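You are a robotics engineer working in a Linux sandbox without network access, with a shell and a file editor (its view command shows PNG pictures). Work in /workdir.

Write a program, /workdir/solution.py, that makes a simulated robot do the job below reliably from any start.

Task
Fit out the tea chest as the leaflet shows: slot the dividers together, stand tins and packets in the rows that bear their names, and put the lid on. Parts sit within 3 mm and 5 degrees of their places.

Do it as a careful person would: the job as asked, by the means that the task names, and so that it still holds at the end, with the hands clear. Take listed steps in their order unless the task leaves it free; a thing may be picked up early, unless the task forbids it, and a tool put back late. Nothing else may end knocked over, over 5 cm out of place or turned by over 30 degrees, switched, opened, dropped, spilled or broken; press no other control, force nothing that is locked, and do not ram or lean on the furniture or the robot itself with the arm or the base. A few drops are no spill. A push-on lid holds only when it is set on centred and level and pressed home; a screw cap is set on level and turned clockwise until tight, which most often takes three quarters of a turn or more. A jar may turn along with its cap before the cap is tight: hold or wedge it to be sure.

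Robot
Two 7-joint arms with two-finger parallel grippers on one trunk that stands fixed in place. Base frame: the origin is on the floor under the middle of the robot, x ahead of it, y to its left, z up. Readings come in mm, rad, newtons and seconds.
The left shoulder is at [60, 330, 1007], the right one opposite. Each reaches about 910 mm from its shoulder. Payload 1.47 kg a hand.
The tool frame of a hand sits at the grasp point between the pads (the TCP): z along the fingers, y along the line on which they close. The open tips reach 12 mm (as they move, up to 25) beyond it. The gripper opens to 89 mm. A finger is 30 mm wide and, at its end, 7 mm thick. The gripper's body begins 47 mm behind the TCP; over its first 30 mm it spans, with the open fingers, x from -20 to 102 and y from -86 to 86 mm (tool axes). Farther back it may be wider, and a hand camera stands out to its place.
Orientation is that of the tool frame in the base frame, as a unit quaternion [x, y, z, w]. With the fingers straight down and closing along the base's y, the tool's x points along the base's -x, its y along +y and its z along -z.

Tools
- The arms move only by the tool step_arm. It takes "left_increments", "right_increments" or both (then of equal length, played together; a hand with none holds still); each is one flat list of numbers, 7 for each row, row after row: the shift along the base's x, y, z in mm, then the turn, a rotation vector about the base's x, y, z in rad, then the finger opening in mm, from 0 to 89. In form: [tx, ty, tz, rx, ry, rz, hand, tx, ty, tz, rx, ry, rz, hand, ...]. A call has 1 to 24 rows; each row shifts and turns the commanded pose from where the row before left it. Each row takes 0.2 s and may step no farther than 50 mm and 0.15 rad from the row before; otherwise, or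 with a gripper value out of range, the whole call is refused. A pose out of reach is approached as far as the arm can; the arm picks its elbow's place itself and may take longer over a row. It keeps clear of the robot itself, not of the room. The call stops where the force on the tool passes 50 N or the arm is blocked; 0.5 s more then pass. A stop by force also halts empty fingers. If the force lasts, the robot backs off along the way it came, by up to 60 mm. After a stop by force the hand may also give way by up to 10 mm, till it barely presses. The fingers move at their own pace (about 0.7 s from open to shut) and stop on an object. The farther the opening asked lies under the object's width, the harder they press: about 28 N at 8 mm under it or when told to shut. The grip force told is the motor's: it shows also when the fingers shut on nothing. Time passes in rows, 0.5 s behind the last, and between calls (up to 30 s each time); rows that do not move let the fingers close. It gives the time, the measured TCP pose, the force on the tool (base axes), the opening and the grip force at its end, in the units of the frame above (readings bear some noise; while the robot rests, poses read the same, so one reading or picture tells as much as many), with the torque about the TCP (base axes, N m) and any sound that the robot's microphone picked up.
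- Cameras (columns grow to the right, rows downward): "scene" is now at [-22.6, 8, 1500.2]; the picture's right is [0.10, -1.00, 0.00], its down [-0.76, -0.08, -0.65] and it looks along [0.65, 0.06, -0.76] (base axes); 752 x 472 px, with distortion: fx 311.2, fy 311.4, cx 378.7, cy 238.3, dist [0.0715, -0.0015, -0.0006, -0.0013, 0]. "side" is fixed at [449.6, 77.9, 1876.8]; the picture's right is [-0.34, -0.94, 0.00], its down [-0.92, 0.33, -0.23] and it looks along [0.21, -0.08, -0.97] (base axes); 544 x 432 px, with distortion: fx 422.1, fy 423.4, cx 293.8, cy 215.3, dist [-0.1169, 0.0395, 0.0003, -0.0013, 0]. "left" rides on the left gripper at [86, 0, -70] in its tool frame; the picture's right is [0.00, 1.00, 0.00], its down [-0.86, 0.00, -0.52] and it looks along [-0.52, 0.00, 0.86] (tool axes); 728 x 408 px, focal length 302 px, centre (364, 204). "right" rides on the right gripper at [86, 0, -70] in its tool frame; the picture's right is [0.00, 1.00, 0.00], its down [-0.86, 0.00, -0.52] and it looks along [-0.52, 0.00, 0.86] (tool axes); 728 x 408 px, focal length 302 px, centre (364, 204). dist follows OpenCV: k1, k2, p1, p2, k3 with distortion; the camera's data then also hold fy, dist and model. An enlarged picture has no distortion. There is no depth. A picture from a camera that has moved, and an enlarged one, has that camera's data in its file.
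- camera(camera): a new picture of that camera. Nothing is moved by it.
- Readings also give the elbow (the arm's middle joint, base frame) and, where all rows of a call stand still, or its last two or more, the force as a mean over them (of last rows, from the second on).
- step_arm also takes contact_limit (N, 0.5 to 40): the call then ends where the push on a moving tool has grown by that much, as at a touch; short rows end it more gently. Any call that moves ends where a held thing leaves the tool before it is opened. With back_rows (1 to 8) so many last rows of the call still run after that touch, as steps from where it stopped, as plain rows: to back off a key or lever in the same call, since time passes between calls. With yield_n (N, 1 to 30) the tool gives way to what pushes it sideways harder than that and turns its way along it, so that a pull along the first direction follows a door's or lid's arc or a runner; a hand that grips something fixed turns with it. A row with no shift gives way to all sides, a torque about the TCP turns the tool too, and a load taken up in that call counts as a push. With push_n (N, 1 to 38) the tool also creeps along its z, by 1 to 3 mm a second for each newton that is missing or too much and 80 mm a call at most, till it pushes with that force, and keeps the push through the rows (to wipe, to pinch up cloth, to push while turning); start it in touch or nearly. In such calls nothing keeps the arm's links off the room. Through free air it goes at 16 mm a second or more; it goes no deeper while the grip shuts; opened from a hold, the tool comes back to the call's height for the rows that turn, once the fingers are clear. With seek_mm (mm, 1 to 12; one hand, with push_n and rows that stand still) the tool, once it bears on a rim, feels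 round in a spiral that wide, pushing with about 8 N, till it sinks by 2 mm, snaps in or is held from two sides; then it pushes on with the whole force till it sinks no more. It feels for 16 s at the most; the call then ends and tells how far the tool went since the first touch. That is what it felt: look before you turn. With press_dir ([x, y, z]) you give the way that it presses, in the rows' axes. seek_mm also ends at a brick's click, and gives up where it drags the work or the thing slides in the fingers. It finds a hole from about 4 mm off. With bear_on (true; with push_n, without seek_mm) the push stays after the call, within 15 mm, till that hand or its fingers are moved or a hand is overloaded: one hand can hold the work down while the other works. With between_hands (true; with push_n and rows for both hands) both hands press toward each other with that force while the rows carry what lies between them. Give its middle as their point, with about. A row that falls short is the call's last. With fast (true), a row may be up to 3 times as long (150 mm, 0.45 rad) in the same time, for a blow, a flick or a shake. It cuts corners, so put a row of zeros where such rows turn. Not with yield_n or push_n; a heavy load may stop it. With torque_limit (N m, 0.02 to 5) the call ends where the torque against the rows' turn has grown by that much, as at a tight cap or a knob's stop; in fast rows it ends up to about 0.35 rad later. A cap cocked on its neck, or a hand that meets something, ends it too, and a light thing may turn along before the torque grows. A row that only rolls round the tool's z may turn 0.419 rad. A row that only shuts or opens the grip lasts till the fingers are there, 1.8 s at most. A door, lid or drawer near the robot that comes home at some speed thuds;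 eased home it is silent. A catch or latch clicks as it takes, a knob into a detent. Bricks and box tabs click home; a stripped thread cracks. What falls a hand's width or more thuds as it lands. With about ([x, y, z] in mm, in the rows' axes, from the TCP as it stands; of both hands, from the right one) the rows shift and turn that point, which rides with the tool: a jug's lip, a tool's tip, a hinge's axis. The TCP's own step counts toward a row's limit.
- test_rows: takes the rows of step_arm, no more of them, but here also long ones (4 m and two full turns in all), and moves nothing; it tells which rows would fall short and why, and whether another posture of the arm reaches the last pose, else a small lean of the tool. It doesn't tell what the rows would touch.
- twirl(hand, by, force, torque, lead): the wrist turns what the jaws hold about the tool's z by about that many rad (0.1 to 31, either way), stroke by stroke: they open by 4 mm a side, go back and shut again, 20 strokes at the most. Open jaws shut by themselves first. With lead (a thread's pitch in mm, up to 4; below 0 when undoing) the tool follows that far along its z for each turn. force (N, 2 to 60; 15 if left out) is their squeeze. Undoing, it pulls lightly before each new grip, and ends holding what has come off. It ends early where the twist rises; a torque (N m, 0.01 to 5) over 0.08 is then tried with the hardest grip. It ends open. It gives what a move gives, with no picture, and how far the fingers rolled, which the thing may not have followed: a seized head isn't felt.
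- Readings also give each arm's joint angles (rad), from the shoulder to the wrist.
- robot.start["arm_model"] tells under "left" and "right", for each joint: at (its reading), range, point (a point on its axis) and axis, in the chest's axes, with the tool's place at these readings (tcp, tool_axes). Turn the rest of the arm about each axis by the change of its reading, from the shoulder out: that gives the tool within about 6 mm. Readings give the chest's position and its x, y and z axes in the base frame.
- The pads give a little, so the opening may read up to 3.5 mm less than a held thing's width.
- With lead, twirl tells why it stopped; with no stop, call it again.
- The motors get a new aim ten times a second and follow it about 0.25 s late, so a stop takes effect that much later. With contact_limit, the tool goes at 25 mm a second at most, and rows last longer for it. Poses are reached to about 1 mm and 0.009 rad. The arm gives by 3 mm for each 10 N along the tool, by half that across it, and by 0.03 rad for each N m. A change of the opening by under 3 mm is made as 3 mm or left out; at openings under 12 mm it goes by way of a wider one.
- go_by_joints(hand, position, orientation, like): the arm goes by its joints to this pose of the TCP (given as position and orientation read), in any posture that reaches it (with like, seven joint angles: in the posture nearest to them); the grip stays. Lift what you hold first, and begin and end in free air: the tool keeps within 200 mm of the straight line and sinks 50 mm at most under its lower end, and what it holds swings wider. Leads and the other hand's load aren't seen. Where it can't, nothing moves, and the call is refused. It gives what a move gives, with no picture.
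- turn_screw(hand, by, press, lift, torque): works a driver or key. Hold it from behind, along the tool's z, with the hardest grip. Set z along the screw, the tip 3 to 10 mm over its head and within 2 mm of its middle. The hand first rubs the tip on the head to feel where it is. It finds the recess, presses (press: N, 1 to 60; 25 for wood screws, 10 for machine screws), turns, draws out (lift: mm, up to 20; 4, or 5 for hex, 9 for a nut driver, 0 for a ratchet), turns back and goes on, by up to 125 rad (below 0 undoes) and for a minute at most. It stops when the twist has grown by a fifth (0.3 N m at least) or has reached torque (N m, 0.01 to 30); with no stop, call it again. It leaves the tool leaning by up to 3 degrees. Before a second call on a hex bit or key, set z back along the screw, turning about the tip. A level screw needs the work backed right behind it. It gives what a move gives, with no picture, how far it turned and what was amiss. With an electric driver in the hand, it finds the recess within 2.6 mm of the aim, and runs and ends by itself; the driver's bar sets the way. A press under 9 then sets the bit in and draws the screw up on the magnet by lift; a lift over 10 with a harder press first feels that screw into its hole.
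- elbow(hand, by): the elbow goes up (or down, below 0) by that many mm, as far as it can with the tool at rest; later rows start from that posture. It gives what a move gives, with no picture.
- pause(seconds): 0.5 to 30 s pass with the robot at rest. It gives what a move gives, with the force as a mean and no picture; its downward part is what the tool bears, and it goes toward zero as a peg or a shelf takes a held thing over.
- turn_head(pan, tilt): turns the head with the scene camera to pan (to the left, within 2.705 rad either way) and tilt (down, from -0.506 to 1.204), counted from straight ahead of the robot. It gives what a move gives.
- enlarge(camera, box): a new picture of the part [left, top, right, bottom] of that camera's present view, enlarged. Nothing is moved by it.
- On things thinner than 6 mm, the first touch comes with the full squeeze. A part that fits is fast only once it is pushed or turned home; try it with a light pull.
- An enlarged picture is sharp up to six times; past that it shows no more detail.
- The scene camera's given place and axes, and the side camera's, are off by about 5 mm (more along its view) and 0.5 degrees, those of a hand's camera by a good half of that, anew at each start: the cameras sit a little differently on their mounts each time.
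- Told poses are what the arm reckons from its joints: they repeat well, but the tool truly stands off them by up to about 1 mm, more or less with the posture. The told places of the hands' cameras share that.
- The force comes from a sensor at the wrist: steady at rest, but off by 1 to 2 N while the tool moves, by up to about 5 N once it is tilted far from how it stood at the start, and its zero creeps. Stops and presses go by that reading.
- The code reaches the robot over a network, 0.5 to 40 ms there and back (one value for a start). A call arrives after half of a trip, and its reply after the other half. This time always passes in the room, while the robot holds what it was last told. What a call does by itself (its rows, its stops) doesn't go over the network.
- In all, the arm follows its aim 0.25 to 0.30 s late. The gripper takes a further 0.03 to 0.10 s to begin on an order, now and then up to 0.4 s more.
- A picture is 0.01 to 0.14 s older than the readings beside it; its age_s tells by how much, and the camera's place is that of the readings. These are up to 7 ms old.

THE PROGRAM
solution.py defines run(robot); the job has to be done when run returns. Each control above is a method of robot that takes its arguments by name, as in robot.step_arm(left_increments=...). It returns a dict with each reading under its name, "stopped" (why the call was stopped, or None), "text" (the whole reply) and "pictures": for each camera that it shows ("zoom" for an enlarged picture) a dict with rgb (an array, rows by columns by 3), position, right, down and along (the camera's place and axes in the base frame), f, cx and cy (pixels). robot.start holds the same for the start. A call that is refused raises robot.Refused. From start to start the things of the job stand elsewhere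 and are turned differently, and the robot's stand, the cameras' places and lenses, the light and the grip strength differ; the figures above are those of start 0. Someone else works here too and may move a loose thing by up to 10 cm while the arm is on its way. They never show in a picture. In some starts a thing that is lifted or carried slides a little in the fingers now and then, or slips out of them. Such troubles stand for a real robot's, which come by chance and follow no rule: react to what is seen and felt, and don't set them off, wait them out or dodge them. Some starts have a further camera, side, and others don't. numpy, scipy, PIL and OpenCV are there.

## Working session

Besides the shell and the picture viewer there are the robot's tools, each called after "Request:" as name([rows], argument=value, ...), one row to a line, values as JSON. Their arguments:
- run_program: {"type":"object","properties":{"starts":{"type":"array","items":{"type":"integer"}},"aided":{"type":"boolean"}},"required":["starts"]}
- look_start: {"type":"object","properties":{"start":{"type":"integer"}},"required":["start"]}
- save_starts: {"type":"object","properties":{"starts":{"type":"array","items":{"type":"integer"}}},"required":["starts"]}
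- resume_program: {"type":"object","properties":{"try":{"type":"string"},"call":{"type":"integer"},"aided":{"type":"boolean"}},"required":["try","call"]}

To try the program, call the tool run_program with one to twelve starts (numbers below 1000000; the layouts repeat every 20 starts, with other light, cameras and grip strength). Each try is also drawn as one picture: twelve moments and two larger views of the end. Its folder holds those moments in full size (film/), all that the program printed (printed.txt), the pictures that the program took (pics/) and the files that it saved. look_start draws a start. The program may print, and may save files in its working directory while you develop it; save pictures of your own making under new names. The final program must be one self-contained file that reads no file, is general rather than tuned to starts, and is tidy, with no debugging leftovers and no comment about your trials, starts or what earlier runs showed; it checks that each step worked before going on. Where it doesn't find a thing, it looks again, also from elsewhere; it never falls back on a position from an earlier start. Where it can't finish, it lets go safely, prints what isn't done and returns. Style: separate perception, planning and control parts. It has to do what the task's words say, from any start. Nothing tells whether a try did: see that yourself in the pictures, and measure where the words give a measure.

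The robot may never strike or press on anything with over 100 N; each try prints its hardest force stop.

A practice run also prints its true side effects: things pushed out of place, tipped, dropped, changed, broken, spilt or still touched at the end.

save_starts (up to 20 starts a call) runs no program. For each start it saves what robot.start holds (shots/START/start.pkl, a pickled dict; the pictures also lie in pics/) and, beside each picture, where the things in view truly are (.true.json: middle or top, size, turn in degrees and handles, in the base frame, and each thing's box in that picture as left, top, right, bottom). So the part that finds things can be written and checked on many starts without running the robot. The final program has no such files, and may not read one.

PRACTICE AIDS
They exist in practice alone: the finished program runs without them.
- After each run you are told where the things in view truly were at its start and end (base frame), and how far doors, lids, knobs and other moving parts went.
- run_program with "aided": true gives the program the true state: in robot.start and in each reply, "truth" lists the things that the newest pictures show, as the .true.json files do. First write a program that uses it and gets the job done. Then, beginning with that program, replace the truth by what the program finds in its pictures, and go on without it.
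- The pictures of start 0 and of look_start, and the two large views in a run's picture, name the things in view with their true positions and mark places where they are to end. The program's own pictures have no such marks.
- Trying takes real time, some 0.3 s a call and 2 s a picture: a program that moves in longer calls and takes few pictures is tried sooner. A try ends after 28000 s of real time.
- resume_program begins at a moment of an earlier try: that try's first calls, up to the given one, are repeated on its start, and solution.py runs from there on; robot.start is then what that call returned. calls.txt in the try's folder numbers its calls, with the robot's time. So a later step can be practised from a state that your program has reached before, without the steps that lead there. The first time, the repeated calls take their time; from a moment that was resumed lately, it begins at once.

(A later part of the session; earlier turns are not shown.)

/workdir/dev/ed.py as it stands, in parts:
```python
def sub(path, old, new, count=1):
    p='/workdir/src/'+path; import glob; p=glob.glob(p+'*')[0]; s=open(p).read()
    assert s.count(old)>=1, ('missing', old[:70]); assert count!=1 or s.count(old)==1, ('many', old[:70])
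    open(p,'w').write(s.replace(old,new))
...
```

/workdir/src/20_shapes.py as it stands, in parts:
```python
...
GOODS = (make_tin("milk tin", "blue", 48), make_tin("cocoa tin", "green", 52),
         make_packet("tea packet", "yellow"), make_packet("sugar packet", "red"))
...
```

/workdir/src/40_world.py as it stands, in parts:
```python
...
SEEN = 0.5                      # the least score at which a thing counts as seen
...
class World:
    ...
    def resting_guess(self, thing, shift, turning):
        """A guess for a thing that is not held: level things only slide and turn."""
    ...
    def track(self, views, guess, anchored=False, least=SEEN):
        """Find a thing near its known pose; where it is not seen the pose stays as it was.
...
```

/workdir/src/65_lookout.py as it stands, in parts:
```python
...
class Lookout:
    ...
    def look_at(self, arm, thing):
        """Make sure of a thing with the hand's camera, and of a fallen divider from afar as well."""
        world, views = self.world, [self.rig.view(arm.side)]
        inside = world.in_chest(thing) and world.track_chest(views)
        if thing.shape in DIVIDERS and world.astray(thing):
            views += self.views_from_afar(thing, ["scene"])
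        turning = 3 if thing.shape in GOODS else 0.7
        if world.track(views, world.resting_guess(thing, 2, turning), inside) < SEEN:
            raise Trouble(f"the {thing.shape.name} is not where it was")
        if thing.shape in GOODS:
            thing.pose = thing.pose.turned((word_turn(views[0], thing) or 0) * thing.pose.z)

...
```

```bash
cd /workdir; cat src/70_skills.py src/80_job.py; cat dev/shim.py
```

```text
# ======================================================================================
# Skills: taking, carrying and placing
# ======================================================================================

class Hands:
    def __init__(self, rig, lookout):
        self.rig, self.lookout, self.world = rig, lookout, lookout.world

    def travel(self, arm, end):
        """Go up, across and down to a pose, clear of all things."""
        points, margin, pace = hand_points(round(max(arm.aim, arm.opening))), 14, 45
        if arm.load:
            points = np.concatenate([points, arm.in_hand(arm.load.shape.points[:500])])
            margin, pace = 9 + 6 * (arm.load.shape is LONG), 25
        things = self.world.besides(arm.load)
        arm.move(*way_over(arm.side, arm.pose, end, points, things, self.world.table, margin), pace=pace)

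    def park(self, arm):
        """Lift a hand clear of everything and take it home."""
        if length(arm.pose.p - arm.home.p) > 5:
            height = arm.pose.p[2] - self.world.table
            clear = arm.pose + max(0, 90 - height) * Z
            way = Z + 0.5 * unit((SHOULDER[arm.side] - clear.p) * (1, 1, 0))
            arm.move(clear, clear + max(0, 180 - max(height, 90)) * way)
            arm.swing(arm.home)

    def post(self, arm):
        """Where a hand's camera sees the chest from the side."""
        sign = SIDES[arm.side]
        return Pose(self.world.chest.pose.p + (-30, 290 * sign, 190), tool_axes(90 * sign, -20))

    def at_post(self, arm):
        return length(arm.pose.p - self.post(arm).p) < 15

    def post_helper(self, arm):
        helper = self.rig.other(arm)
        if not self.at_post(helper):
            helper.aim = 88.0
            self.travel(helper, self.post(helper))
        return helper

    def approach(self, plan):
        """Hover over a thing and look at it. Tells whether the plan still fits."""
        arm, planned = self.rig.arms[plan.side], plan.tool
        other = self.rig.other(arm)
        if not other.load and not (plan.thing.shape in DIVIDERS and self.at_post(other)):
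            self.park(other)
        arm.aim = float(plan.opening)
        self.world.misses.append(planned)
        self.travel(arm, plan.vantage)
        self.lookout.look_at(arm, plan.thing)
        self.world.misses.pop()
        return length(plan.tool.p - planned.p) < 3 and length(planned.turn_to(plan.tool)) < 5 * DEG

    def take(self, plan):
        """Close the fingers on a thing. Gives the arm."""
        arm, thing, tool = self.rig.arms[plan.side], plan.thing, plan.tool
        arm.width, arm.origin = plan.grasp.width, thing.pose
        arm.settle(plan.vantage, 1)
        if not arm.move(tool, pace=5, touch=7):
            arm.settle(tool, 1)
            arm.tare()
            arm.grip(arm.width - 14)
            if arm.width - 3.5 < arm.opening < arm.width + 6:
                arm.take(thing, (arm.pose.inverse() @ tool) @ plan.grasp.holding.inverse())
                return arm
            arm.grip(plan.opening)
        self.world.misses.append(tool)
        arm.move(plan.vantage, pace=12)
        raise Trouble(f"the fingers missed the {thing.shape.name}")

    def hand_over(self, giver, goal, places):
        """Pass a divider to the other hand. Gives the transfer that takes it on to a place."""
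        thing = giver.load
        self.lookout.look_at(giver, thing)
        giver.take(thing, giver.pose.inverse() @ thing.pose)
        self.travel(giver, giver.tool_for(goal))
        for _ in range(3):
            plan = plan_placing(self.world, [thing], places, [self.rig.other(giver).side])
            if not plan:
                raise Trouble(f"the other hand can't take the {thing.shape.name}")
            if self.approach(plan):
                break
        self.take(plan)
        giver.load = None
        giver.grip(giver.width + 16)
        giver.move(giver.pose + -35 * giver.pose.z, pace=12)
        return plan

    def clamp(self, plan):
        """Press a divider end to end between the shut hands."""
        thing, arms = plan.thing, self.rig.arms.values()
        for arm in arms:
            tool, arm.aim = thing.pose @ plan.clamp[arm.side], 0.0
            self.travel(arm, hover_over(thing, tool, 0))
            arm.settle(hover_over(thing, tool, 0), 1)
            if arm.move(tool, pace=5, touch=7) and length(arm.pose.p - tool.p) > 3:
                raise Trouble(f"the fingers met something at the {thing.shape.name}")
            arm.settle(tool, 2)
            arm.tare()
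        for _ in range(14):
            if min(arm.force @ arm.pose.x for arm in arms) > 6:
                return
            for arm in arms:
                arm.nudge(-1.2 * arm.pose.x * (arm.force @ arm.pose.x < 9))
        raise Trouble(f"the hands missed the {thing.shape.name}")

    def haul(self, plan):
        """Carry a divider between both hands, and lay it at its goal."""
        thing, arms = plan.thing, self.rig.arms.values()
        self.clamp(plan)
        holds = {arm: thing.pose.inverse() @ arm.pose for arm in arms}
        raised = [pose + (self.world.table + HAUL - pose.p[2]) * Z for pose in (thing.pose, plan.goal)]
        for end, rows in zip((*raised, plan.goal), (8, 22, 8)):
            way = [thing.pose.toward(end, share) for share in np.arange(1, rows + 1) / rows]
            self.rig.move_both({arm: [pose @ holds[arm] for pose in way] for arm in arms})
            thing.pose = end
            if min(arm.force @ arm.pose.x for arm in arms) < 2:
                raise Trouble(f"the {thing.shape.name} slipped out from between the hands")
        self.rig.move_both({arm: [arm.pose + 12 * arm.pose.x] for arm in arms})
        for arm in arms:
            arm.lead = np.zeros(3)

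    def draw_out(self, arm):
        """Draw a divider out of its holders, giving way to them."""
        start = arm.pose.p[2]
        for _ in range(16):
            self.feel(arm, (1.5 if arm.force[2] < -1.5 else 4) * Z)
            if arm.pose.p[2] - start > 13:
                return
            if arm.force[2] < -14:
                break
        arm.nudge(-arm.lead)
        self.leave(arm, 20)
        raise Trouble("the divider is stuck")

    def stand(self, arm, place, goal):
        """Stand a tin or packet in its cell."""
        thing = arm.load
        self.travel(arm, arm.tool_for(goal) + 38 * Z)
        self.lookout.measure_load(arm)
        seat = place.nearest_goal(self.world.chest, goal)
        target = arm.tool_for(seat)
        arm.move(target + 34 * Z, target + 5 * Z, pace=12)
        arm.settle(target + 5 * Z, 2)
        arm.move(target + -3 * Z, pace=2, touch=4)
        self.leave(arm, arm.width + 7)
        thing.pose = seat
        self.lookout.check_placed(arm, thing)

    def leave(self, arm, opening):
        thing = arm.load
        arm.let_go(opening)
        arm.move(hover_over(thing, arm.pose, round(opening)) + 4 * Z, pace=12)

    @staticmethod
    def feel(arm, shift=(0, 0, 0), turning=(0, 0, 0), lean=(0, 0, 0)):
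        """A small step that also gives way sideways, till the tool leans with the given force."""
        push = (arm.force + lean) * (1, 1, 0)
        give = np.clip(0.4 * (push - np.clip(push, -0.4, 0.4)), -1.2, 1.2)
        arm.nudge(shift + give, turning, rows=1 + int(length(shift) / 2))

    def enter(self, arm, seat):
        """Get both ends of a divider inside the walls: dip one, lay it to its wall, then level."""
        half_length, _, half_height = arm.load.shape.half
        out = seat.x * (np.sign(arm.pose.x @ seat.x) or 1)
        corner = seat.p + half_length * out - half_height * Z
        tilt, dip = 9.5 / (2 * half_length) * np.cross(Z, out), 5.0
        entry = arm.tool_for(seat.turned(tilt, corner) + ((RIM - FLOOR - dip) * Z - 1.6 * out))
        arm.move(entry + (dip + 5) * Z, pace=8)
        arm.settle(entry + (dip + 5) * Z)
        arm.tare()
        for _ in range(3):
            arm.nudge(-(dip + 5) / 3 * Z, rows=2)
            if arm.force[2] > 2:
                return False
        lean = 2.0 * out
        for _ in range(10):
            if arm.force @ out < -1.2:
                break
            self.feel(arm, lean=lean)
        touch = corner + (RIM - FLOOR) * Z
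        for _ in range(4):
            self.feel(arm, arm.pose.turned(-tilt / 4, touch).p - arm.pose.p, -tilt / 4, lean)
            for _ in range(3):
                if arm.force @ out < -0.8 and arm.force[2] < 2:
                    break
                self.feel(arm, lean=1.5 * lean)
        arm.nudge(0.5 * (arm.force @ out) * out - 0.5 * out)
        return True

    def push_home(self, arm, seat):
        """Lower a divider to its seat, working it to and fro where its slots catch."""
        sweeps = itertools.chain(*([side * 3.5 * seat.x] * 4 for side in (-1, 1, -1, 1)))
        for _ in range(45):
            height, push = arm.load.pose.p[2] - seat.p[2], arm.force[2]
            if height < 5 and push > 8:
                return True
            if height < 5 or push < 3.5:
                self.feel(arm, -np.clip(3 - 0.4 * push, 1.2, 3) * Z)
                continue
            lean = next(sweeps, None)
            if lean is None:
                return False
            self.feel(arm, 0.3 * (push - 4.5) * Z, lean=lean * -np.sign(arm.pose.x @ seat.x))
        return False

    def slot_in(self, arm, place, goal):
        """Slot a divider into the chest."""
        thing, helper = arm.load, self.post_helper(arm)
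        self.travel(arm, arm.tool_for(goal) + 46 * Z)
        for _ in range(4):
            self.lookout.measure_load(arm, helper)
            seat = place.nearest_goal(self.world.chest, goal)
            if self.enter(arm, seat) and self.push_home(arm, seat):
                self.leave(arm, 20)
                thing.pose = seat
                self.lookout.check_placed(arm, thing, helper)
                return
            arm.move(arm.pose + (seat.p[2] + 46 - thing.pose.p[2]) * Z, pace=6)
        raise Trouble(f"the {thing.shape.name} does not go in")

    def cover(self, arm, place, goal):
        """Put the lid on and press it home."""
        thing, helper = arm.load, self.post_helper(arm)
        self.travel(arm, arm.tool_for(goal) + 56 * Z)
        for _ in range(4):
            for height in (30, 24):
                self.lookout.measure_load(arm, helper)
                seat = place.nearest_goal(self.world.chest, goal)
                target = arm.tool_for(seat)
                arm.move(target + max(thing.pose.p[2] - seat.p[2], height) * Z, target + height * Z, pace=8)
            arm.settle(target + height * Z)
            arm.tare()
            for _ in range(20):
                self.feel(arm, -(3 if arm.force[2] < 3 else 2) * Z)
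                if arm.force[2] > 14:
                    break
            if thing.pose.p[2] - seat.p[2] < 2.5:
                self.leave(arm, 54)
                thing.pose = seat
                self.lookout.check_lid(arm, thing, helper)
                return
            arm.move(arm.pose + (seat.p[2] + 32 - thing.pose.p[2]) * Z, pace=6)
        raise Trouble("the lid does not go on")

    def put_down(self, arm, goal=None):
        """Set the held thing down gently at a pose, or else right below the hand."""
        if goal:
            self.travel(arm, arm.tool_for(goal) + 14 * Z)
        arm.touch_down(arm.load.corners[:, 2].min() - self.world.table + 8)
        self.leave(arm, arm.width + 8)

# ======================================================================================
# The job
# ======================================================================================

# The share of the allowed error up to which a part is left be, by the attempts at its place.
GOOD_ENOUGH = (0.65, 0.72, 0.8, 0.9, 1.0)
MOST_STEPS = 100
MOST_TROUBLES = 10              # in a row


class Job:
    def __init__(self, robot):
        self.rig = Rig(robot)
        self.lookout = Lookout(self.rig)
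        self.world = self.hands = None
        self.places = []
        self.in_doubt = None            # the thing at which a step has not come to its end

    def occupant(self, place):
        allowed = GOOD_ENOUGH[min(place.attempts, len(GOOD_ENOUGH) - 1)]
        return next((thing for thing in self.world.of_kind(place.shape)
                     if not thing.held and place.misfit(self.world.chest, thing) < allowed), None)

    def due_places(self):
        """The open places of the leaflet's first unfinished step."""
        places = [place for place in self.places if not self.occupant(place)]
        return [place for place in places
                if place.shape is places[0].shape or {place.shape, places[0].shape} <= set(GOODS)]

    def loose_things(self):
        """The things that the due places are waiting for."""
        placed, wanted = [self.occupant(place) for place in self.places], [p.shape for p in self.due_places()]
        return [thing for thing in self.world.things if thing.shape in wanted and thing not in placed]

    def note_seated(self):
        for place in self.places:
            thing = self.occupant(place)
            if thing and thing.shape in DIVIDERS:
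                thing.pose, thing.seated = place.nearest_goal(self.world.chest, thing.pose), True

    def begin(self):
        for arm in self.rig.arms.values():
            arm.swing(arm.home)
        self.lookout.begin()
        self.world, self.hands = self.lookout.world, Hands(self.rig, self.lookout)
        self.places = leaflet(self.world.rows)
        self.lookout.survey(first=True)
        self.world.note_layout()

    def clear_hands(self):
        """Empty the hands and take them out of the way. Dividers can't go back into their holders."""
        for arm in sorted(self.rig.arms.values(), key=lambda arm: bool(arm.load)):
            if arm.load:
                origin, arm.origin = arm.origin, None
                self.hands.put_down(arm, None if arm.load.shape in DIVIDERS else origin)
            self.hands.park(arm)

    def step_back(self):
        self.clear_hands()
        self.world.forget(self.in_doubt)
        self.in_doubt = None
        self.lookout.survey()

    def next_transfer(self):
        """First what lies in the chest or on other things; then what stands ready; then the rest."""
        world, places = self.world, self.due_places()
        loose = sorted(self.loose_things(), key=lambda thing: -thing.pose.p[2])
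        ready = [thing for thing in loose if not world.astray(thing)]
        urgent = [thing for thing in loose if world.in_chest(thing) or thing.pose.p[2] > world.table + 34]

        def plan_for(thing):
            at_once = thing.shape is not LID and plan_placing(world, [thing], places)
            return at_once or plan_rescue(world, thing)

        plans = itertools.chain(map(plan_for, urgent), (plan_placing(world, ready, [place]) for place in places),
                                (plan_for(thing) for thing in loose if thing not in urgent))
        plan = next(filter(None, plans), None)
        if not plan:
            raise Trouble(f"no {places[0].shape.name} is at hand")
        return plan

    def advance(self):
        """Choose a thing, make sure of it from near by, and move it."""
        for tries_left in (3, 2, 1, 0):
            plan = self.next_transfer()
            self.in_doubt = plan.thing
            fits = self.hands.approach(plan)
            if plan.thing not in self.loose_things():
                break
            if fits or not tries_left:
                self.carry_out(plan)
                break
        self.in_doubt = None

    def carry_out(self, plan):
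        if isinstance(plan, Haul):
            self.hands.haul(plan)
            self.step_back()
            return
        thing, arm = plan.thing, self.hands.take(plan)
        if thing.shape in DIVIDERS:
            self.hands.draw_out(arm)
            if not plan.place:
                plan = self.hands.hand_over(arm, plan.goal, self.due_places())
        if plan.place:
            skill = (self.hands.stand if thing.shape in GOODS else
                     self.hands.slot_in if thing.shape in DIVIDERS else self.hands.cover)
            skill(self.rig.arms[plan.side], plan.place, plan.goal)
            plan.place.attempts += 1
        else:
            self.hands.put_down(arm, plan.goal)
            thing.pose = plan.goal
            self.lookout.look_at(arm, thing)
            self.hands.park(arm)

    def work(self):
        """Step by step, with a look at everything after each trouble and before the lid goes on."""
        self.begin()
        surveyed, troubled, troubles = True, False, 0
        for _ in range(MOST_STEPS):
            self.note_seated()
            due = self.due_places()
            if not (due or troubled) or troubles >= MOST_TROUBLES:
                break
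            try:
                if troubled or (due[0].shape is LID and not surveyed):
                    self.step_back()
                    surveyed, troubled = True, False
                else:
                    surveyed = False
                    self.advance()
                    troubles = 0
            except Trouble as trouble:
                print(f"Looking again: {trouble}.")
                troubled, troubles = True, troubles + 1
        self.clear_hands()


def run(robot):
    job = Job(robot)
    try:
        job.work()
    except Trouble as trouble:
        print(f"Stopped: {trouble}.")
    left = [place.shape.name for place in job.places if not job.occupant(place)]
    if job.places and not left:
        print("The tea chest is fitted out.")
    else:
        print(f"Not in place: {', '.join(left) or 'any of the parts'}.")

# ---- development shim: records every call and reply ----
import pickle as _pk, time as _tm, traceback as _tb
np.set_printoptions(precision=1, suppress=True, linewidth=220)
_out = None; _rec = None; _job = None
def _P(*a):
    if _out: print(f'[{len(_rec.log) - 1}]', *a, file=_out, flush=True)
class _Rec:
    def __init__(s, robot):
        s._r = robot; s.start = robot.start; s.Refused = robot.Refused; s.log = [('start', {}, {k: v for k, v in robot.start.items() if k != 'pictures'})]; s.truth = robot.start.get('truth'); s.t = 0
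    def __getattr__(s, name):
        f = getattr(s._r, name)
        def call(**kw):
            try: r = f(**kw)
            except s.Refused as e:
                s.log.append((name, kw, 'REFUSED ' + str(e))); _P('REFUSED', name, e); raise
            s.truth = r.get('truth', s.truth); s.t = r.get('time_s', s.t)
            q = dict(r)
            if q.get('pictures'):
                q['pictures'] = {k: dict(v, rgb=None) for k, v in q['pictures'].items()}
            if _job and _job.lookout.world:
                w = _job.lookout.world
                q['state'] = dict(things=[(t.shape.name, t.pose.p.copy(), t.pose.R.copy(), t.held, t.seated) for t in w.things], mounts={k: m.value.copy() for k, m in _job.rig.mounts.items()}, table=w.table, gains={k: m.gains.tolist() for k, m in _job.rig.mounts.items()}, homes=[(t.shape.name, t.pose.p.tolist(), t.pose.R.tolist()) for t in w.homes])
            s.log.append((name, kw, q)); return r
        return call
def _truth(thing):
    c = [t for t in _rec.truth or [] if t['name'] == thing.shape.name]
    if not c: return ''
    t = min(c, key=lambda t: length(t['centre'] - thing.pose.p))
    return f"| true-est {t['centre'] - thing.pose.p} yaw {t['yaw']} tilt {t['tilt']}" if length(t['centre'] - thing.pose.p) < 60 else '| no truth near'
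def _pp(p):
    return f'{p.p} yaw {heading(p.x) / DEG:.1f} up {np.arcsin(np.clip(p.z[:2], -1, 1)) / DEG}' + ('' if p.z[2] > .7 else f' Z {p.z[2]:.2f}')
def _wrap(cls, name, before=None, after=None):
    if not hasattr(cls, name): return
    raw = cls.__dict__[name]; static = isinstance(raw, staticmethod); f = raw.__func__ if static else raw
    def g(*a, **k):
        if before: before(*a, **k)
        try: r = f(*a, **k)
        except Trouble as e:
            if not getattr(e, 'told', 0): e.told = 1; _P('TROUBLE', e)
            raise
        if after: after(r, *a, **k)
        return r
    setattr(cls, name, staticmethod(g) if static else g)
_wrap(World, 'track', after=lambda r, w, views, guess, *a, **k: _P(f'  track {guess.thing.shape.name[:6]} n{len(views)} {r:.2f} {_pp(guess.thing.pose)} d {guess.value[:3]} {guess.value[3:] / DEG}', _truth(guess.thing)))
_wrap(World, 'calibrate', after=lambda r, w, views: _P('calibrate', len(r), _pp(w.chest.pose), [(v.mount.value[:3], v.mount.value[3:] * 1e3) for v in views[::2]]))
_wrap(Arm, 'send', after=lambda r, arm, steps, *a, **k: _P(f'    {arm.side[0]} t{_rec.t:.0f} n{len(steps)} {np.sum(steps, 0)[:3]} -> {arm.pose.p} F {arm.force} op {arm.opening}', 'TOUCH' * bool(r), (f'load {_pp(arm.load.pose)} {_truth(arm.load)}') if arm.load else ''))
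_wrap(Job, 'next_transfer', after=lambda r, j: _P('PLAN', r.thing.shape.name, _pp(r.thing.pose), r.side, f'cost {r.cost:.0f} w {r.grasp.width} op {r.opening} toolz {r.tool.z * 100} ->', 'place' if r.place else 'rescue', _pp(r.goal), f'cpu {_tm.process_time():.0f}'))
_wrap(Job, 'carry_out', after=lambda r, j, plan: _P('FILLED', plan.thing.shape.name, 'misfit', round(min(place.misfit(j.world.chest, plan.thing) for place in j.places if place.shape is plan.thing.shape), 2)))
_wrap(World, 'find', before=lambda w, *a, **k: setattr(w, '_n', len(w.things)), after=lambda r, w, views, shape, any_way_up: [_P('FOUND', t.shape.name, _pp(t.pose), _truth(t)) for t in w.things[w._n:] if any_way_up])
for _n in ('enter', 'push_home', 'approach', 'put_down'):
    _wrap(Hands, _n, after=lambda r, *a, _n=_n, **k: _P(_n, r))
_wrap(Lookout, 'survey', before=lambda *a, **k: _P('SURVEY'), after=lambda r, l, *a, **k: _P('SURVEYED missing', [s.name for s in l.world.missing()], f'cpu {_tm.process_time():.0f}'))
def _setjob(r, j, robot):
    global _job; _job = j
_wrap(Job, '__init__', after=_setjob)
_RESUME = None
def _resume(job):
    st, readings = _RESUME; shapes = {s.name: s for s in (CHEST, HOLDER, *KIT)}; things = []
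    for n, p, R, held, seated in st['things']:
        things.append(Thing(shapes[n], Pose(p, R))); things[-1].seated = seated
    w = World(things[0]); w.things = things; w.table = st['table']; w.rows = GOODS; w.homes = [Thing(shapes[n], Pose(p, R)) for n, p, R in st['homes']]
    for k, m in job.rig.mounts.items(): m.value = np.array(st['mounts'][k]); m.gains = np.float32(st['gains'].get(k, (1, 1, 1)))
    job.lookout.world = job.world = w; job.hands = Hands(job.rig, job.lookout); job.places = leaflet(w.rows)
    job.rig.turn_head(0.0, 0.8)
    for place in job.places[:5]:
        t = job.occupant(place)
        if t: t.pose, t.seated = place.nearest_goal(w.chest, t.pose), True
    if _THEN: exec(_THEN, globals(), locals())
_run = run
def run(robot):
    global _out, _rec
    _rec = _Rec(robot)
    if _RESUME: _rec.start = {**_RESUME[1], **robot.start}; Job.begin = _resume
    _out = open('notes.txt', 'w')
    try: _run(_rec)
    except BaseException: print(_tb.format_exc()[-1500:])
    finally:
        _pk.dump(_rec.log, open('log.pkl', 'wb')); print('calls', len(_rec.log), 'pics', sum(l[0] in ('camera', 'enlarge') for l in _rec.log), 'cpu', round(_tm.process_time()), 'sim', _rec.t)
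```

```bash
cd /workdir; cat dev/ed.py rs sm ev nt; python3 - <<'E'
import sys; sys.path.insert(0,'dev')
from ed import *
sub('65','''        turning = 3 if thing.shape in GOODS else 0.7
        if world.track(views, world.resting_guess(thing, 2, turning), inside) < SEEN:
''','''        turning = 3 if thing.shape in GOODS else 0.7
        least = 0.7 * SEEN if thing.held else SEEN      # the fingers feel that a held thing is there
        if world.track(views, world.resting_guess(thing, 2, turning), inside, least) < least:
''')
E
./mk; ls runs | tail -30; ./nt 016_start119 325 345 170 | head -60
```

```text
def sub(path, old, new, count=1):
    p='/workdir/src/'+path; import glob; p=glob.glob(p+'*')[0]; s=open(p).read()
    assert s.count(old)>=1, ('missing', old[:70]); assert count!=1 or s.count(old)==1, ('many', old[:70])
    open(p,'w').write(s.replace(old,new))
def cut(path, start, end, new):
    import glob; p=glob.glob('/workdir/src/'+path+'*')[0]; s=open(p).read()
    a=s.index(start); b=s.index(end,a) if end else len(s); open(p,'w').write(s[:a]+new+s[b:])
#!/usr/bin/env python3
# rs RUN CALL [python run after restoring]: build solution.py so that it goes on from that call's world state
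import sys,os; sys.path.insert(0,'/workdir/dev')
from logs import *
os.system('/workdir/mk'); log=load(sys.argv[1]); c=int(sys.argv[2]); rd={}; st=None
for n,k,r in log[:c+1]:
    if isinstance(r,str): continue
    st=r.get('state',st); rd.update({k:(v.tolist() if hasattr(v,'tolist') else v) for k,v in r.items() if k.startswith(('left_','right_'))})
st=dict(things=[(t[0],t[1].tolist(),t[2].tolist(),t[3],len(t)>4 and t[4]) for t in st['things']],mounts={k:v.tolist() for k,v in st['mounts'].items()},table=float(st['table']),gains=st.get('gains',{}),homes=st.get('homes',[]))
s=open('/workdir/solution.py').read().replace('_RESUME = None',f'_RESUME = {(st,rd)!r}\n_THEN = {(sys.argv[3] if len(sys.argv)>3 else "")!r}')
open('/workdir/solution.py','w').write(s)
#!/bin/bash
# sm RUN : the main events of a run
grep -E "PLAN|TROUBLE|DROPPED|FOUND|FILLED|False|put_down|missing \['" $(ls -d /workdir/runs/$1* | awk "{print length, \$0}" | sort -n | head -1 | cut -d" " -f2)/notes.txt | grep -v "on purpose" | sed 's/true-est//; s/  */ /g; s/\[ /[/g; s/ cpu [0-9]*//; s/\.[0-9]\([] ]\)/\1/g; s/\.\([] ]\)/\1/g; s/ divider//; s/ up \[[^]]*\]//g' | cut -c1-150
#!/bin/bash
# ev RUN [lines after]: events round the troubles
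grep -E "PLAN|DROPPED|TROUBLE|FOUND|FILLED|SURVEYED|REFUSED" $(ls -d /workdir/runs/$1* | awk "{print length, \$0}" | sort -n | head -1 | cut -d" " -f2)/notes.txt | grep -v "on purpose" | grep -v "missing \[\]" | sed 's/true-est//; s/  */ /g; s/\[ /[/g; s/ cpu [0-9]*//; s/\.[0-9]\([] ]\)/\1/g; s/\.\([] ]\)/\1/g' | cut -c1-190 | awk -v n=${2:-4} '/DROPPED|TROUBLE|FOUND|rescue|missing/{p=n} p>0{print; p--}'
#!/bin/bash
# nt run from to : notes between call numbers
awk -v a=$2 -v b=$3 '{n=$1; gsub(/[\[\]]/,"",n); if(n+0>=a && n+0<=b) print}' $(ls -d /workdir/runs/$1* | awk "{print length, \$0}" | sort -n | head -1 | cut -d" " -f2)/notes.txt | sed 's/load //; s/true-est//; s/  */ /g; s/\[ /[/g' | cut -c1-200
2336 solution.py
012_start1
012_start102
012_start103
012_start104
012_start105
012_start106
012_start107
012_start2
012_start3
012_start4
013_start105
013_start108
013_start109
013_start110
014_start111
014_start112
014_start113
015_start111
015_start114
015_start115
015_start116
016_start117
016_start118
016_start119
016_start120
017_start120
018_start120
019_start120
020_start120
021_start120
[336] track lid n9 0.48 [396.7 216.9 728. ] yaw -179.6 up [0. 0.] d [0.9 -0.1 0. ] [-0. 0. 1.] 
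[336] track lid n9 0.48 [398. 263.9 728. ] yaw 179.7 up [-0. 0.] d [1.8 0.3 0. ] [-0. -0. 0.2] 
[336] track lid n9 0.49 [397.9 245.2 728. ] yaw 179.7 up [-0. 0.] d [1.9 -0.9 0. ] [-0. -0. 0.3] 
[336] track lid n9 0.43 [393.8 -274.2 728. ] yaw 179.8 up [0. -0.] d [0.3 0.7 -0. ] [0. 0. -0.] 
[336] track lid n9 0.44 [397.4 106.9 728. ] yaw 179.9 up [-0. 0.] d [2.7 0.5 0. ] [-0. -0. 0.5] 
[336] track lid n9 0.41 [362.7 202.1 728. ] yaw -90.2 up [0. 0.] d [0.1 -0.4 -0. ] [-0. 0. 0.4] 
[336] track lid n9 0.44 [396.1 319.9 728. ] yaw 179.8 up [-0. 0.] d [0. -1.1 -0. ] [-0. -0. 0.] 
[336] track lid n9 0.45 [372.9 245.6 761.2] yaw 179.9 up [1.7 -0.1] d [-0.5 -0.4 0.3] [-0.1 -1.7 0.4] 
[336] track lid n9 0.44 [380.5 223.8 750.1] yaw 179.8 up [1.3 0.1] d [-0.5 -0. 0.2] [0.1 -1.3 0.3] 
[336] track lid n9 0.43 [380.5 206. 750.2] yaw 179.8 up [1.4 0. ] d [-0.7 -0.1 0.2] [0. -1.4 0.4] 
[336] track lid n9 0.44 [372.9 215.4 761.3] yaw 179.8 up [2. -0.] d [-0.9 -0.1 0.3] [-0. -2. 0.4] 
[336] track lid n9 0.63 [402.9 220.5 733. ] yaw -178.5 up [12.8 -1.5] d [-7.1 -3.5 5. ] [-1.6 -12.8 1.9] 
[336] track lid n9 0.56 [401. 265.1 730.2] yaw -177.7 up [8.9 -2.4] d [-4.7 -1.6 2.3] [-2.5 -8.9 2.6] 
[336] track lid n9 0.48 [365.7 248. 772.3] yaw 178.8 up [-0.7 1.4] d [-1.3 1.6 0.4] [1.4 0.8 -0.7] 
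[336] SURVEYED missing ['lid'] cpu 286
[336] TROUBLE no lid is at hand
[336] SURVEY
[339] track chest n3 0.71 [665.2 39.1 727.7] yaw -1.1 up [0. 0.] d [-0. 0.1 -0.3] [0. 0. 0.] 
[339] track milk t n3 0.84 [597.9 -160.3 752. ] yaw -0.0 up [-0. 0.] d [-0. -0. 0.] [-0. -0. -0.] | [1.1 0.3 -0. ] yaw -90.0 tilt 0
[339] track milk t n3 0.81 [682.5 -312.8 752. ] yaw -0.0 up [-0. 0.] d [-0. -0. 0.] [-0. -0. -0.] | [1.5 0.8 0. ] yaw -90.0 tilt 0
[339] track milk t n3 0.80 [768.2 -161.1 751.9] yaw -0.0 up [0. 0.] d [-0. -0. -0.1] [-0. 0. -0.] | [0.8 1.1 0.1] yaw -90.0 tilt 0
[339] track cocoa n3 0.82 [597.6 -236.4 754. ] yaw 0.0 up [-0. 0.] d [0. -0. 0.] [-0. -0. -0.] | [1.4 0.4 -0. ] yaw -90.0 tilt 0
[339] track cocoa n3 0.76 [682.1 -388.9 754. ] yaw 0.0 up [-0. 0.] d [0. -0. -0.] [-0. -0. 0.] | [1.9 0.9 0. ] yaw -90.0 tilt 0
[339] track cocoa n3 0.82 [768. -237.1 753.9] yaw -0.0 up [-0. 0.] d [0.1 -0. -0.1] [-0. -0. -0.] | [1. 1.1 0.1] yaw -90.0 tilt 0
[339] track tea pa n3 0.86 [682.5 -160.5 753.1] yaw -0.5 up [-0. 0.] d [0.1 -0. 0.1] [-0. -0. 0.1] | [1.5 0.5 -0.1] yaw -90.0 tilt 0
[339] track tea pa n3 0.85 [596.8 -312.1 753. ] yaw 89.9 up [-0. 0.] d [0. -0. 0.] [-0. -0. 0.] | [2.2 0.1 -0. ] yaw -90.0 tilt 0
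[339] track tea pa n3 0.77 [766.8 -312.8 753. ] yaw -0.4 up [-0. 0.] d [-0.1 -0. 0. ] [-0. -0. -0.] | [2.2 0.8 0. ] yaw -90.0 tilt 0
[339] track sugar n3 0.84 [682.2 -236.4 753. ] yaw -0.6 up [-0. -0.] d [0. -0. 0.] [0. -0. 0.] | [1.8 0.4 -0. ] yaw -90.0 tilt 0
[339] track sugar n3 0.82 [766.6 -388.8 753. ] yaw -0.6 up [-0. -0.] d [-0. -0. -0.] [0. -0. 0.1] | [2.4 0.8 0. ] yaw -90.0 tilt 0
[339] track sugar n3 0.85 [596.5 -388.1 752.9] yaw -0.1 up [-0. 0.] d [-0. -0. -0.1] [-0. -0. 0.] | [2.5 0.1 0.1] yaw -90.0 tilt 0
```

```bash
cd /workdir; ./sm 016_start119 | head -40; ./rs 016_start119 336 "job.step_back(); job.places = job.places[:5] + job.places[-1:]"; sed -n 325,340p runs/016_start119/calls.txt | cut -c1-150
```

```text
[25] PLAN long [818 38 742 ] yaw 89 left cost 23 w 6 op 18 toolz [32 -26 -90] -> place [635 39 749] yaw 89
[77] FILLED long misfit 0.3
[77] PLAN long [858 38 742 ] yaw 89 left cost 35 w 6 op 22 toolz [51 -26 -81] -> place [702 39 749] yaw 89
[88] DROPPED long row 7 of 9 [703 46 825]
[107] FOUND long [740 34 755] yaw 100 Z -0.22 | [0 0 -0] yaw -79 tilt 104
[107] PLAN long [740 34 755] yaw 100 Z -0.22 right cost -5 w 28 op 44 toolz [23 -5 -96] -> rescue [598 39 862] yaw 0
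[162] FILLED long misfit 0.34
[162] PLAN short [595 345 742 ] yaw -90 left cost 7 w 6 op 22 toolz [0 25 -96] -> place [663 -27 749] yaw 178
[210] FILLED short misfit 0.31
[210] PLAN short [558 345 742 ] yaw -90 left cost 7 w 6 op 22 toolz [0 25 -96] -> place [665 38 750] yaw 179
[257] FILLED short misfit 0.29
[257] PLAN short [631 345 742 ] yaw 89 left cost 17 w 6 op 14 toolz [16 25 -95] -> place [666 104 750] yaw -1
[302] FILLED short misfit 0.18
[309] PLAN lid [770 351 728 ] yaw 179 left cost 0 w 27 op 54 toolz [17 -0 -98] -> place [665 39 742] yaw 178
[317] DROPPED lid row 6 of 17 [727 239 863]
[336] SURVEYED missing ['lid']
[336] TROUBLE no lid is at hand
[351] SURVEYED missing ['lid']
[351] TROUBLE no lid is at hand
[366] SURVEYED missing ['lid']
[366] TROUBLE no lid is at hand
[381] SURVEYED missing ['lid']
[381] TROUBLE no lid is at hand
2336 solution.py
325 433.2 s go_by_joints
326 433.2 s camera
327 434.7 s go_by_joints
328 434.7 s camera
329 437.2 s go_by_joints
330 438.8 s go_by_joints
331 438.8 s camera
332 440.9 s go_by_joints
333 441.0 s camera
334 443.5 s go_by_joints
335 444.3 s enlarge
336 444.4 s enlarge
337 474.4 s enlarge
338 474.4 s enlarge
339 474.5 s enlarge
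340 479.8 s go_by_joints
```

```bash
cd /workdir; ls runs/016_start119 runs/016_start119/film
```

```text
runs/016_start119:
calls.txt
film
film.png
log.pkl
notes.txt
pics
printed.txt
solution.py

runs/016_start119/film:
00_0s.png
01_19s.png
02_38s.png
03_85s.png
04_107s.png
05_136s.png
06_192s.png
07_238s.png
08_295s.png
09_368s.png
10_433s.png
11_580s.png
```

Request:
resume_program(try="016_start119", call=336, aided=true)

```text
start 119: the program ran to its end; ended at 553 s after 74 calls; force stops 0; side effects: none; picture: runs/022_start119/film.png
truly, at the start (base frame, mm): milk tin middle [769.0, -160.0, 752.0], turned -90.0 degrees; milk tin middle [684.0, -312.0, 752.0], turned -90.0 degrees; milk tin middle [599.0, -160.0, 752.0], turned -90.0 degrees; cocoa tin middle [769.0, -236.0, 754.0], turned -90.0 degrees; cocoa tin middle [684.0, -388.0, 754.0], turned -90.0 degrees; cocoa tin middle [599.0, -236.0, 754.0], turned -90.0 degrees; tea packet middle [769.0, -312.0, 753.0], turned -90.0 degrees; tea packet middle [684.0, -160.0, 753.0], turned -90.0 degrees; tea packet middle [599.0, -312.0, 753.0], turned -90.0 degrees; sugar packet middle [769.0, -388.0, 753.0], turned -90.0 degrees; sugar packet middle [684.0, -236.0, 753.0], turned -90.0 degrees; sugar packet middle [599.0, -388.0, 753.0], turned -90.0 degrees; long divider middle [819.0, 40.0, 742.0], turned -90.0 degrees; long divider middle [859.0, 40.0, 742.0], turned -90.0 degrees; short divider middle [558.0, 345.0, 742.0], turned -90.0 degrees; short divider middle [594.0, 345.0, 742.0], turned -90.0 degrees
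truly, at the end (base frame, mm): milk tin middle [769.0, -160.0, 752.0], turned -90.0 degrees; milk tin middle [684.0, -312.0, 752.0], turned -90.0 degrees; milk tin middle [599.0, -160.0, 752.0], turned -90.0 degrees; cocoa tin middle [769.0, -236.0, 754.0], turned -90.0 degrees; cocoa tin middle [684.0, -388.0, 754.0], turned -90.0 degrees; cocoa tin middle [599.0, -236.0, 754.0], turned -90.0 degrees; tea packet middle [769.0, -312.0, 753.0], turned -90.0 degrees; tea packet middle [684.0, -160.0, 753.0], turned -90.0 degrees; tea packet middle [599.0, -312.0, 753.0], turned -90.0 degrees; sugar packet middle [769.0, -388.0, 753.0], turned -90.0 degrees; sugar packet middle [684.0, -236.0, 753.0], turned -90.0 degrees; sugar packet middle [599.0, -388.0, 753.0], turned -90.0 degrees; long divider middle [632.0, 40.0, 750.0], turned -91.0 degrees; long divider middle [698.0, 39.0, 750.0], turned 89.0 degrees; short divider middle [666.0, 39.0, 750.0], turned 180.0 degrees; short divider middle [665.0, -27.0, 750.0], turned 179.0 degrees
The tea chest is fitted out.
calls 75 pics 25 cpu 35 sim 553.0
```

```bash
cd /workdir; ./sm 022_start119
```

```text
[17] FOUND lid [747 287 747] yaw -0 
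[17] PLAN lid [747 287 747] yaw -0 left cost 2 w 27 op 54 toolz [13 -10 -98] -> rescue [770 351 728 ] yaw -0
[28] put_down None
[31] FILLED lid misfit 109.46
[34] PLAN lid [771 349 728 ] yaw -0 left cost 0 w 27 op 54 toolz [17 -0 -98] -> place [665 39 742] yaw -1
[70] FILLED lid misfit 0.0
```

View /workdir/runs/022_start119/film.png

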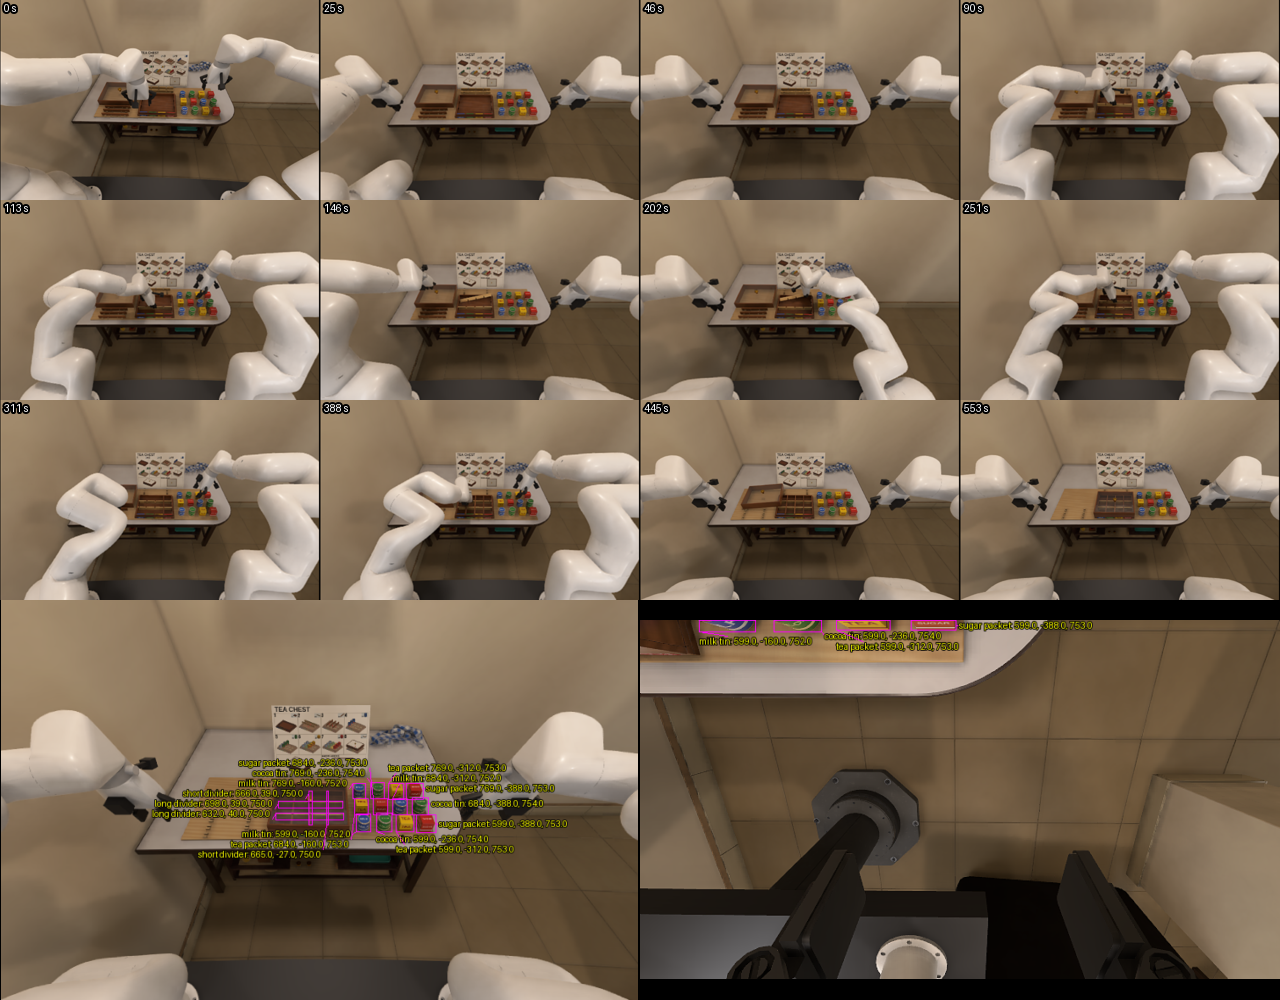

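```bash
cd /workdir; ./sm 016_start118 | tail -12;  ./sm 016_start117 | head; ./rs 016_start118 328 "job.step_back(); job.places = job.places[:5] + job.places[-1:]"; sed -n 320,332p runs/016_start118/calls.txt | cut -c1-150
```

```text
[261] SURVEYED missing ['short']
[261] PLAN short [630 345 741] yaw -90 left cost 17 w 6 op 14 toolz [16 25 -95] -> place [668 -26 749] yaw 179
[309] FILLED short misfit 0.27
[309] TROUBLE no short is at hand
[328] SURVEYED missing ['short']
[328] TROUBLE no short is at hand
[343] SURVEYED missing ['short']
[343] TROUBLE no short is at hand
[358] SURVEYED missing ['short']
[358] TROUBLE no short is at hand
[373] SURVEYED missing ['short']
[373] TROUBLE no short is at hand
[25] PLAN long [819 39 742] yaw -89 left cost 23 w 6 op 18 toolz [33 -25 -90] -> place [636 39 750 ] yaw -89
[41] DROPPED long row 7 of 10 [658 46 820]
[60] SURVEYED missing ['long']
[60] PLAN long [859 40 742] yaw -90 left cost 35 w 6 op 22 toolz [51 -25 -81] -> place [636 39 750 ] yaw -89
[106] FILLED long misfit 0.28
[106] TROUBLE no long is at hand
[125] FOUND long [711 39 764] yaw 85 Z 0.27 | [0 0 0] yaw -94 tilt 75
[125] PLAN long [711 39 764] yaw 85 Z 0.27 left cost 22 w 28 op 38 toolz [0 -2 -100 ] -> rescue [599 39 863] yaw 180
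[129] TROUBLE the fingers met something at the long
[146] FOUND long [711 40 764] yaw -94 Z 0.29 | [-0 0 0] yaw -94 tilt 74
2336 solution.py
320 504.8 s camera
321 506.6 s go_by_joints
322 508.1 s go_by_joints
323 508.1 s camera
324 509.6 s go_by_joints
325 509.6 s camera
326 511.4 s go_by_joints
327 512.2 s enlarge
328 512.3 s enlarge
329 542.3 s enlarge
330 542.3 s enlarge
331 542.3 s enlarge
332 547.7 s go_by_joints
```

Request:
resume_program(try="016_start118", call=328, aided=true)

```text
start 118: the program ran to its end; ended at 684 s after 121 calls; force stops 0; side effects: none; picture: runs/023_start118/film.png
truly, at the start (base frame, mm): milk tin middle [769.0, -160.0, 752.0], turned -90.0 degrees; milk tin middle [684.0, -312.0, 752.0], turned -90.0 degrees; milk tin middle [599.0, -160.0, 752.0], turned -90.0 degrees; cocoa tin middle [769.0, -236.0, 754.0], turned -90.0 degrees; cocoa tin middle [684.0, -388.0, 754.0], turned -90.0 degrees; cocoa tin middle [599.0, -236.0, 754.0], turned -90.0 degrees; tea packet middle [769.0, -312.0, 753.0], turned -90.0 degrees; tea packet middle [684.0, -160.0, 753.0], turned -90.0 degrees; tea packet middle [599.0, -312.0, 753.0], turned -90.0 degrees; sugar packet middle [769.0, -388.0, 753.0], turned -90.0 degrees; sugar packet middle [684.0, -236.0, 753.0], turned -90.0 degrees; sugar packet middle [599.0, -388.0, 753.0], turned -90.0 degrees; long divider middle [819.0, 40.0, 742.0], turned -90.0 degrees; long divider middle [859.0, 40.0, 742.0], turned -90.0 degrees; short divider middle [558.0, 345.0, 742.0], turned -90.0 degrees; short divider middle [594.0, 345.0, 742.0], turned -90.0 degrees
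truly, at the end (base frame, mm): milk tin middle [769.0, -160.0, 752.0], turned -90.0 degrees; milk tin middle [684.0, -312.0, 752.0], turned -90.0 degrees; milk tin middle [599.0, -160.0, 752.0], turned -90.0 degrees; cocoa tin middle [769.0, -236.0, 754.0], turned -90.0 degrees; cocoa tin middle [684.0, -388.0, 754.0], turned -90.0 degrees; cocoa tin middle [599.0, -236.0, 754.0], turned -90.0 degrees; tea packet middle [769.0, -312.0, 753.0], turned -90.0 degrees; tea packet middle [684.0, -160.0, 753.0], turned -90.0 degrees; tea packet middle [599.0, -312.0, 753.0], turned -90.0 degrees; sugar packet middle [769.0, -388.0, 753.0], turned -90.0 degrees; sugar packet middle [684.0, -236.0, 753.0], turned -90.0 degrees; sugar packet middle [599.0, -388.0, 753.0], turned -90.0 degrees; long divider middle [636.0, 40.0, 750.0], turned -90.0 degrees; long divider middle [702.0, 40.0, 750.0], turned -90.0 degrees; short divider middle [670.0, 106.0, 750.0], turned -180.0 degrees; short divider middle [669.0, 40.0, 750.0], turned 0.0 degrees
The tea chest is fitted out.
calls 122 pics 35 cpu 66 sim 683.7
```

```bash
cd /workdir; ./sm 023_start118;  ./rs 016_start117 60 "job.step_back(); job.places = job.places[:2]"
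```

```text
[17] FOUND short [588 229 752] yaw -70 Z 0.09 | [0 0 0] yaw -70 tilt 86
[17] PLAN short [588 229 752] yaw -70 Z 0.09 left cost 20 w 28 op 44 toolz [11 -17 -97] -> rescue [598 39 862] yaw 0
[76] FILLED short misfit 0.29
[83] PLAN lid [769 351 727] yaw 179 left cost 0 w 27 op 54 toolz [17 -0 -98] -> place [669 39 742] yaw 179
[117] FILLED lid misfit 0.0
2336 solution.py
```

Request:
resume_program(try="016_start117", call=60, aided=true)

```text
start 117: the program ran to its end; ended at 268 s after 113 calls; force stops 0; side effects: none; picture: runs/024_start117/film.png
truly, at the start (base frame, mm): milk tin middle [769.0, -160.0, 752.0], turned -90.0 degrees; milk tin middle [684.0, -312.0, 752.0], turned -90.0 degrees; milk tin middle [599.0, -160.0, 752.0], turned -90.0 degrees; cocoa tin middle [769.0, -236.0, 754.0], turned -90.0 degrees; cocoa tin middle [684.0, -388.0, 754.0], turned -90.0 degrees; cocoa tin middle [599.0, -236.0, 754.0], turned -90.0 degrees; tea packet middle [769.0, -312.0, 753.0], turned -90.0 degrees; tea packet middle [684.0, -160.0, 753.0], turned -90.0 degrees; tea packet middle [599.0, -312.0, 753.0], turned -90.0 degrees; sugar packet middle [769.0, -388.0, 753.0], turned -90.0 degrees; sugar packet middle [684.0, -236.0, 753.0], turned -90.0 degrees; sugar packet middle [599.0, -388.0, 753.0], turned -90.0 degrees; long divider middle [819.0, 40.0, 742.0], turned -90.0 degrees; long divider middle [859.0, 40.0, 742.0], turned -90.0 degrees; short divider middle [558.0, 345.0, 742.0], turned -90.0 degrees; short divider middle [594.0, 345.0, 742.0], turned -90.0 degrees
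truly, at the end (base frame, mm): milk tin middle [769.0, -160.0, 752.0], turned -90.0 degrees; milk tin middle [684.0, -312.0, 752.0], turned -90.0 degrees; milk tin middle [599.0, -160.0, 752.0], turned -90.0 degrees; cocoa tin middle [769.0, -236.0, 754.0], turned -90.0 degrees; cocoa tin middle [684.0, -388.0, 754.0], turned -90.0 degrees; cocoa tin middle [599.0, -236.0, 754.0], turned -90.0 degrees; tea packet middle [769.0, -312.0, 753.0], turned -90.0 degrees; tea packet middle [684.0, -160.0, 753.0], turned -90.0 degrees; tea packet middle [599.0, -312.0, 753.0], turned -90.0 degrees; sugar packet middle [769.0, -388.0, 753.0], turned -90.0 degrees; sugar packet middle [684.0, -236.0, 753.0], turned -90.0 degrees; sugar packet middle [599.0, -388.0, 753.0], turned -90.0 degrees; long divider middle [703.0, 39.0, 750.0], turned -90.0 degrees; long divider middle [636.0, 40.0, 750.0], turned -90.0 degrees; short divider middle [558.0, 345.0, 742.0], turned -90.0 degrees; short divider middle [594.0, 345.0, 742.0], turned -90.0 degrees
The tea chest is fitted out.
calls 114 pics 25 cpu 81 sim 267.8
```

```bash
cd /workdir; ./sm 024_start117; ./mkd 0.3 0.1 0.2 10
```

```text
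[17] FOUND long [712 39 763] yaw -93 | [0 0 -0] yaw -93 tilt 38
[17] PLAN long [712 39 763] yaw -93 left cost 4 w 6 op 22 toolz [56 -34 -75 ] -> place [702 39 750 ] yaw -89
[66] FILLED long misfit 0.33
[66] PLAN long [859 40 742] yaw -90 left cost 35 w 6 op 22 toolz [51 -25 -81] -> place [635 40 749] yaw -89
[109] FILLED long misfit 0.27
2336 solution.py
```

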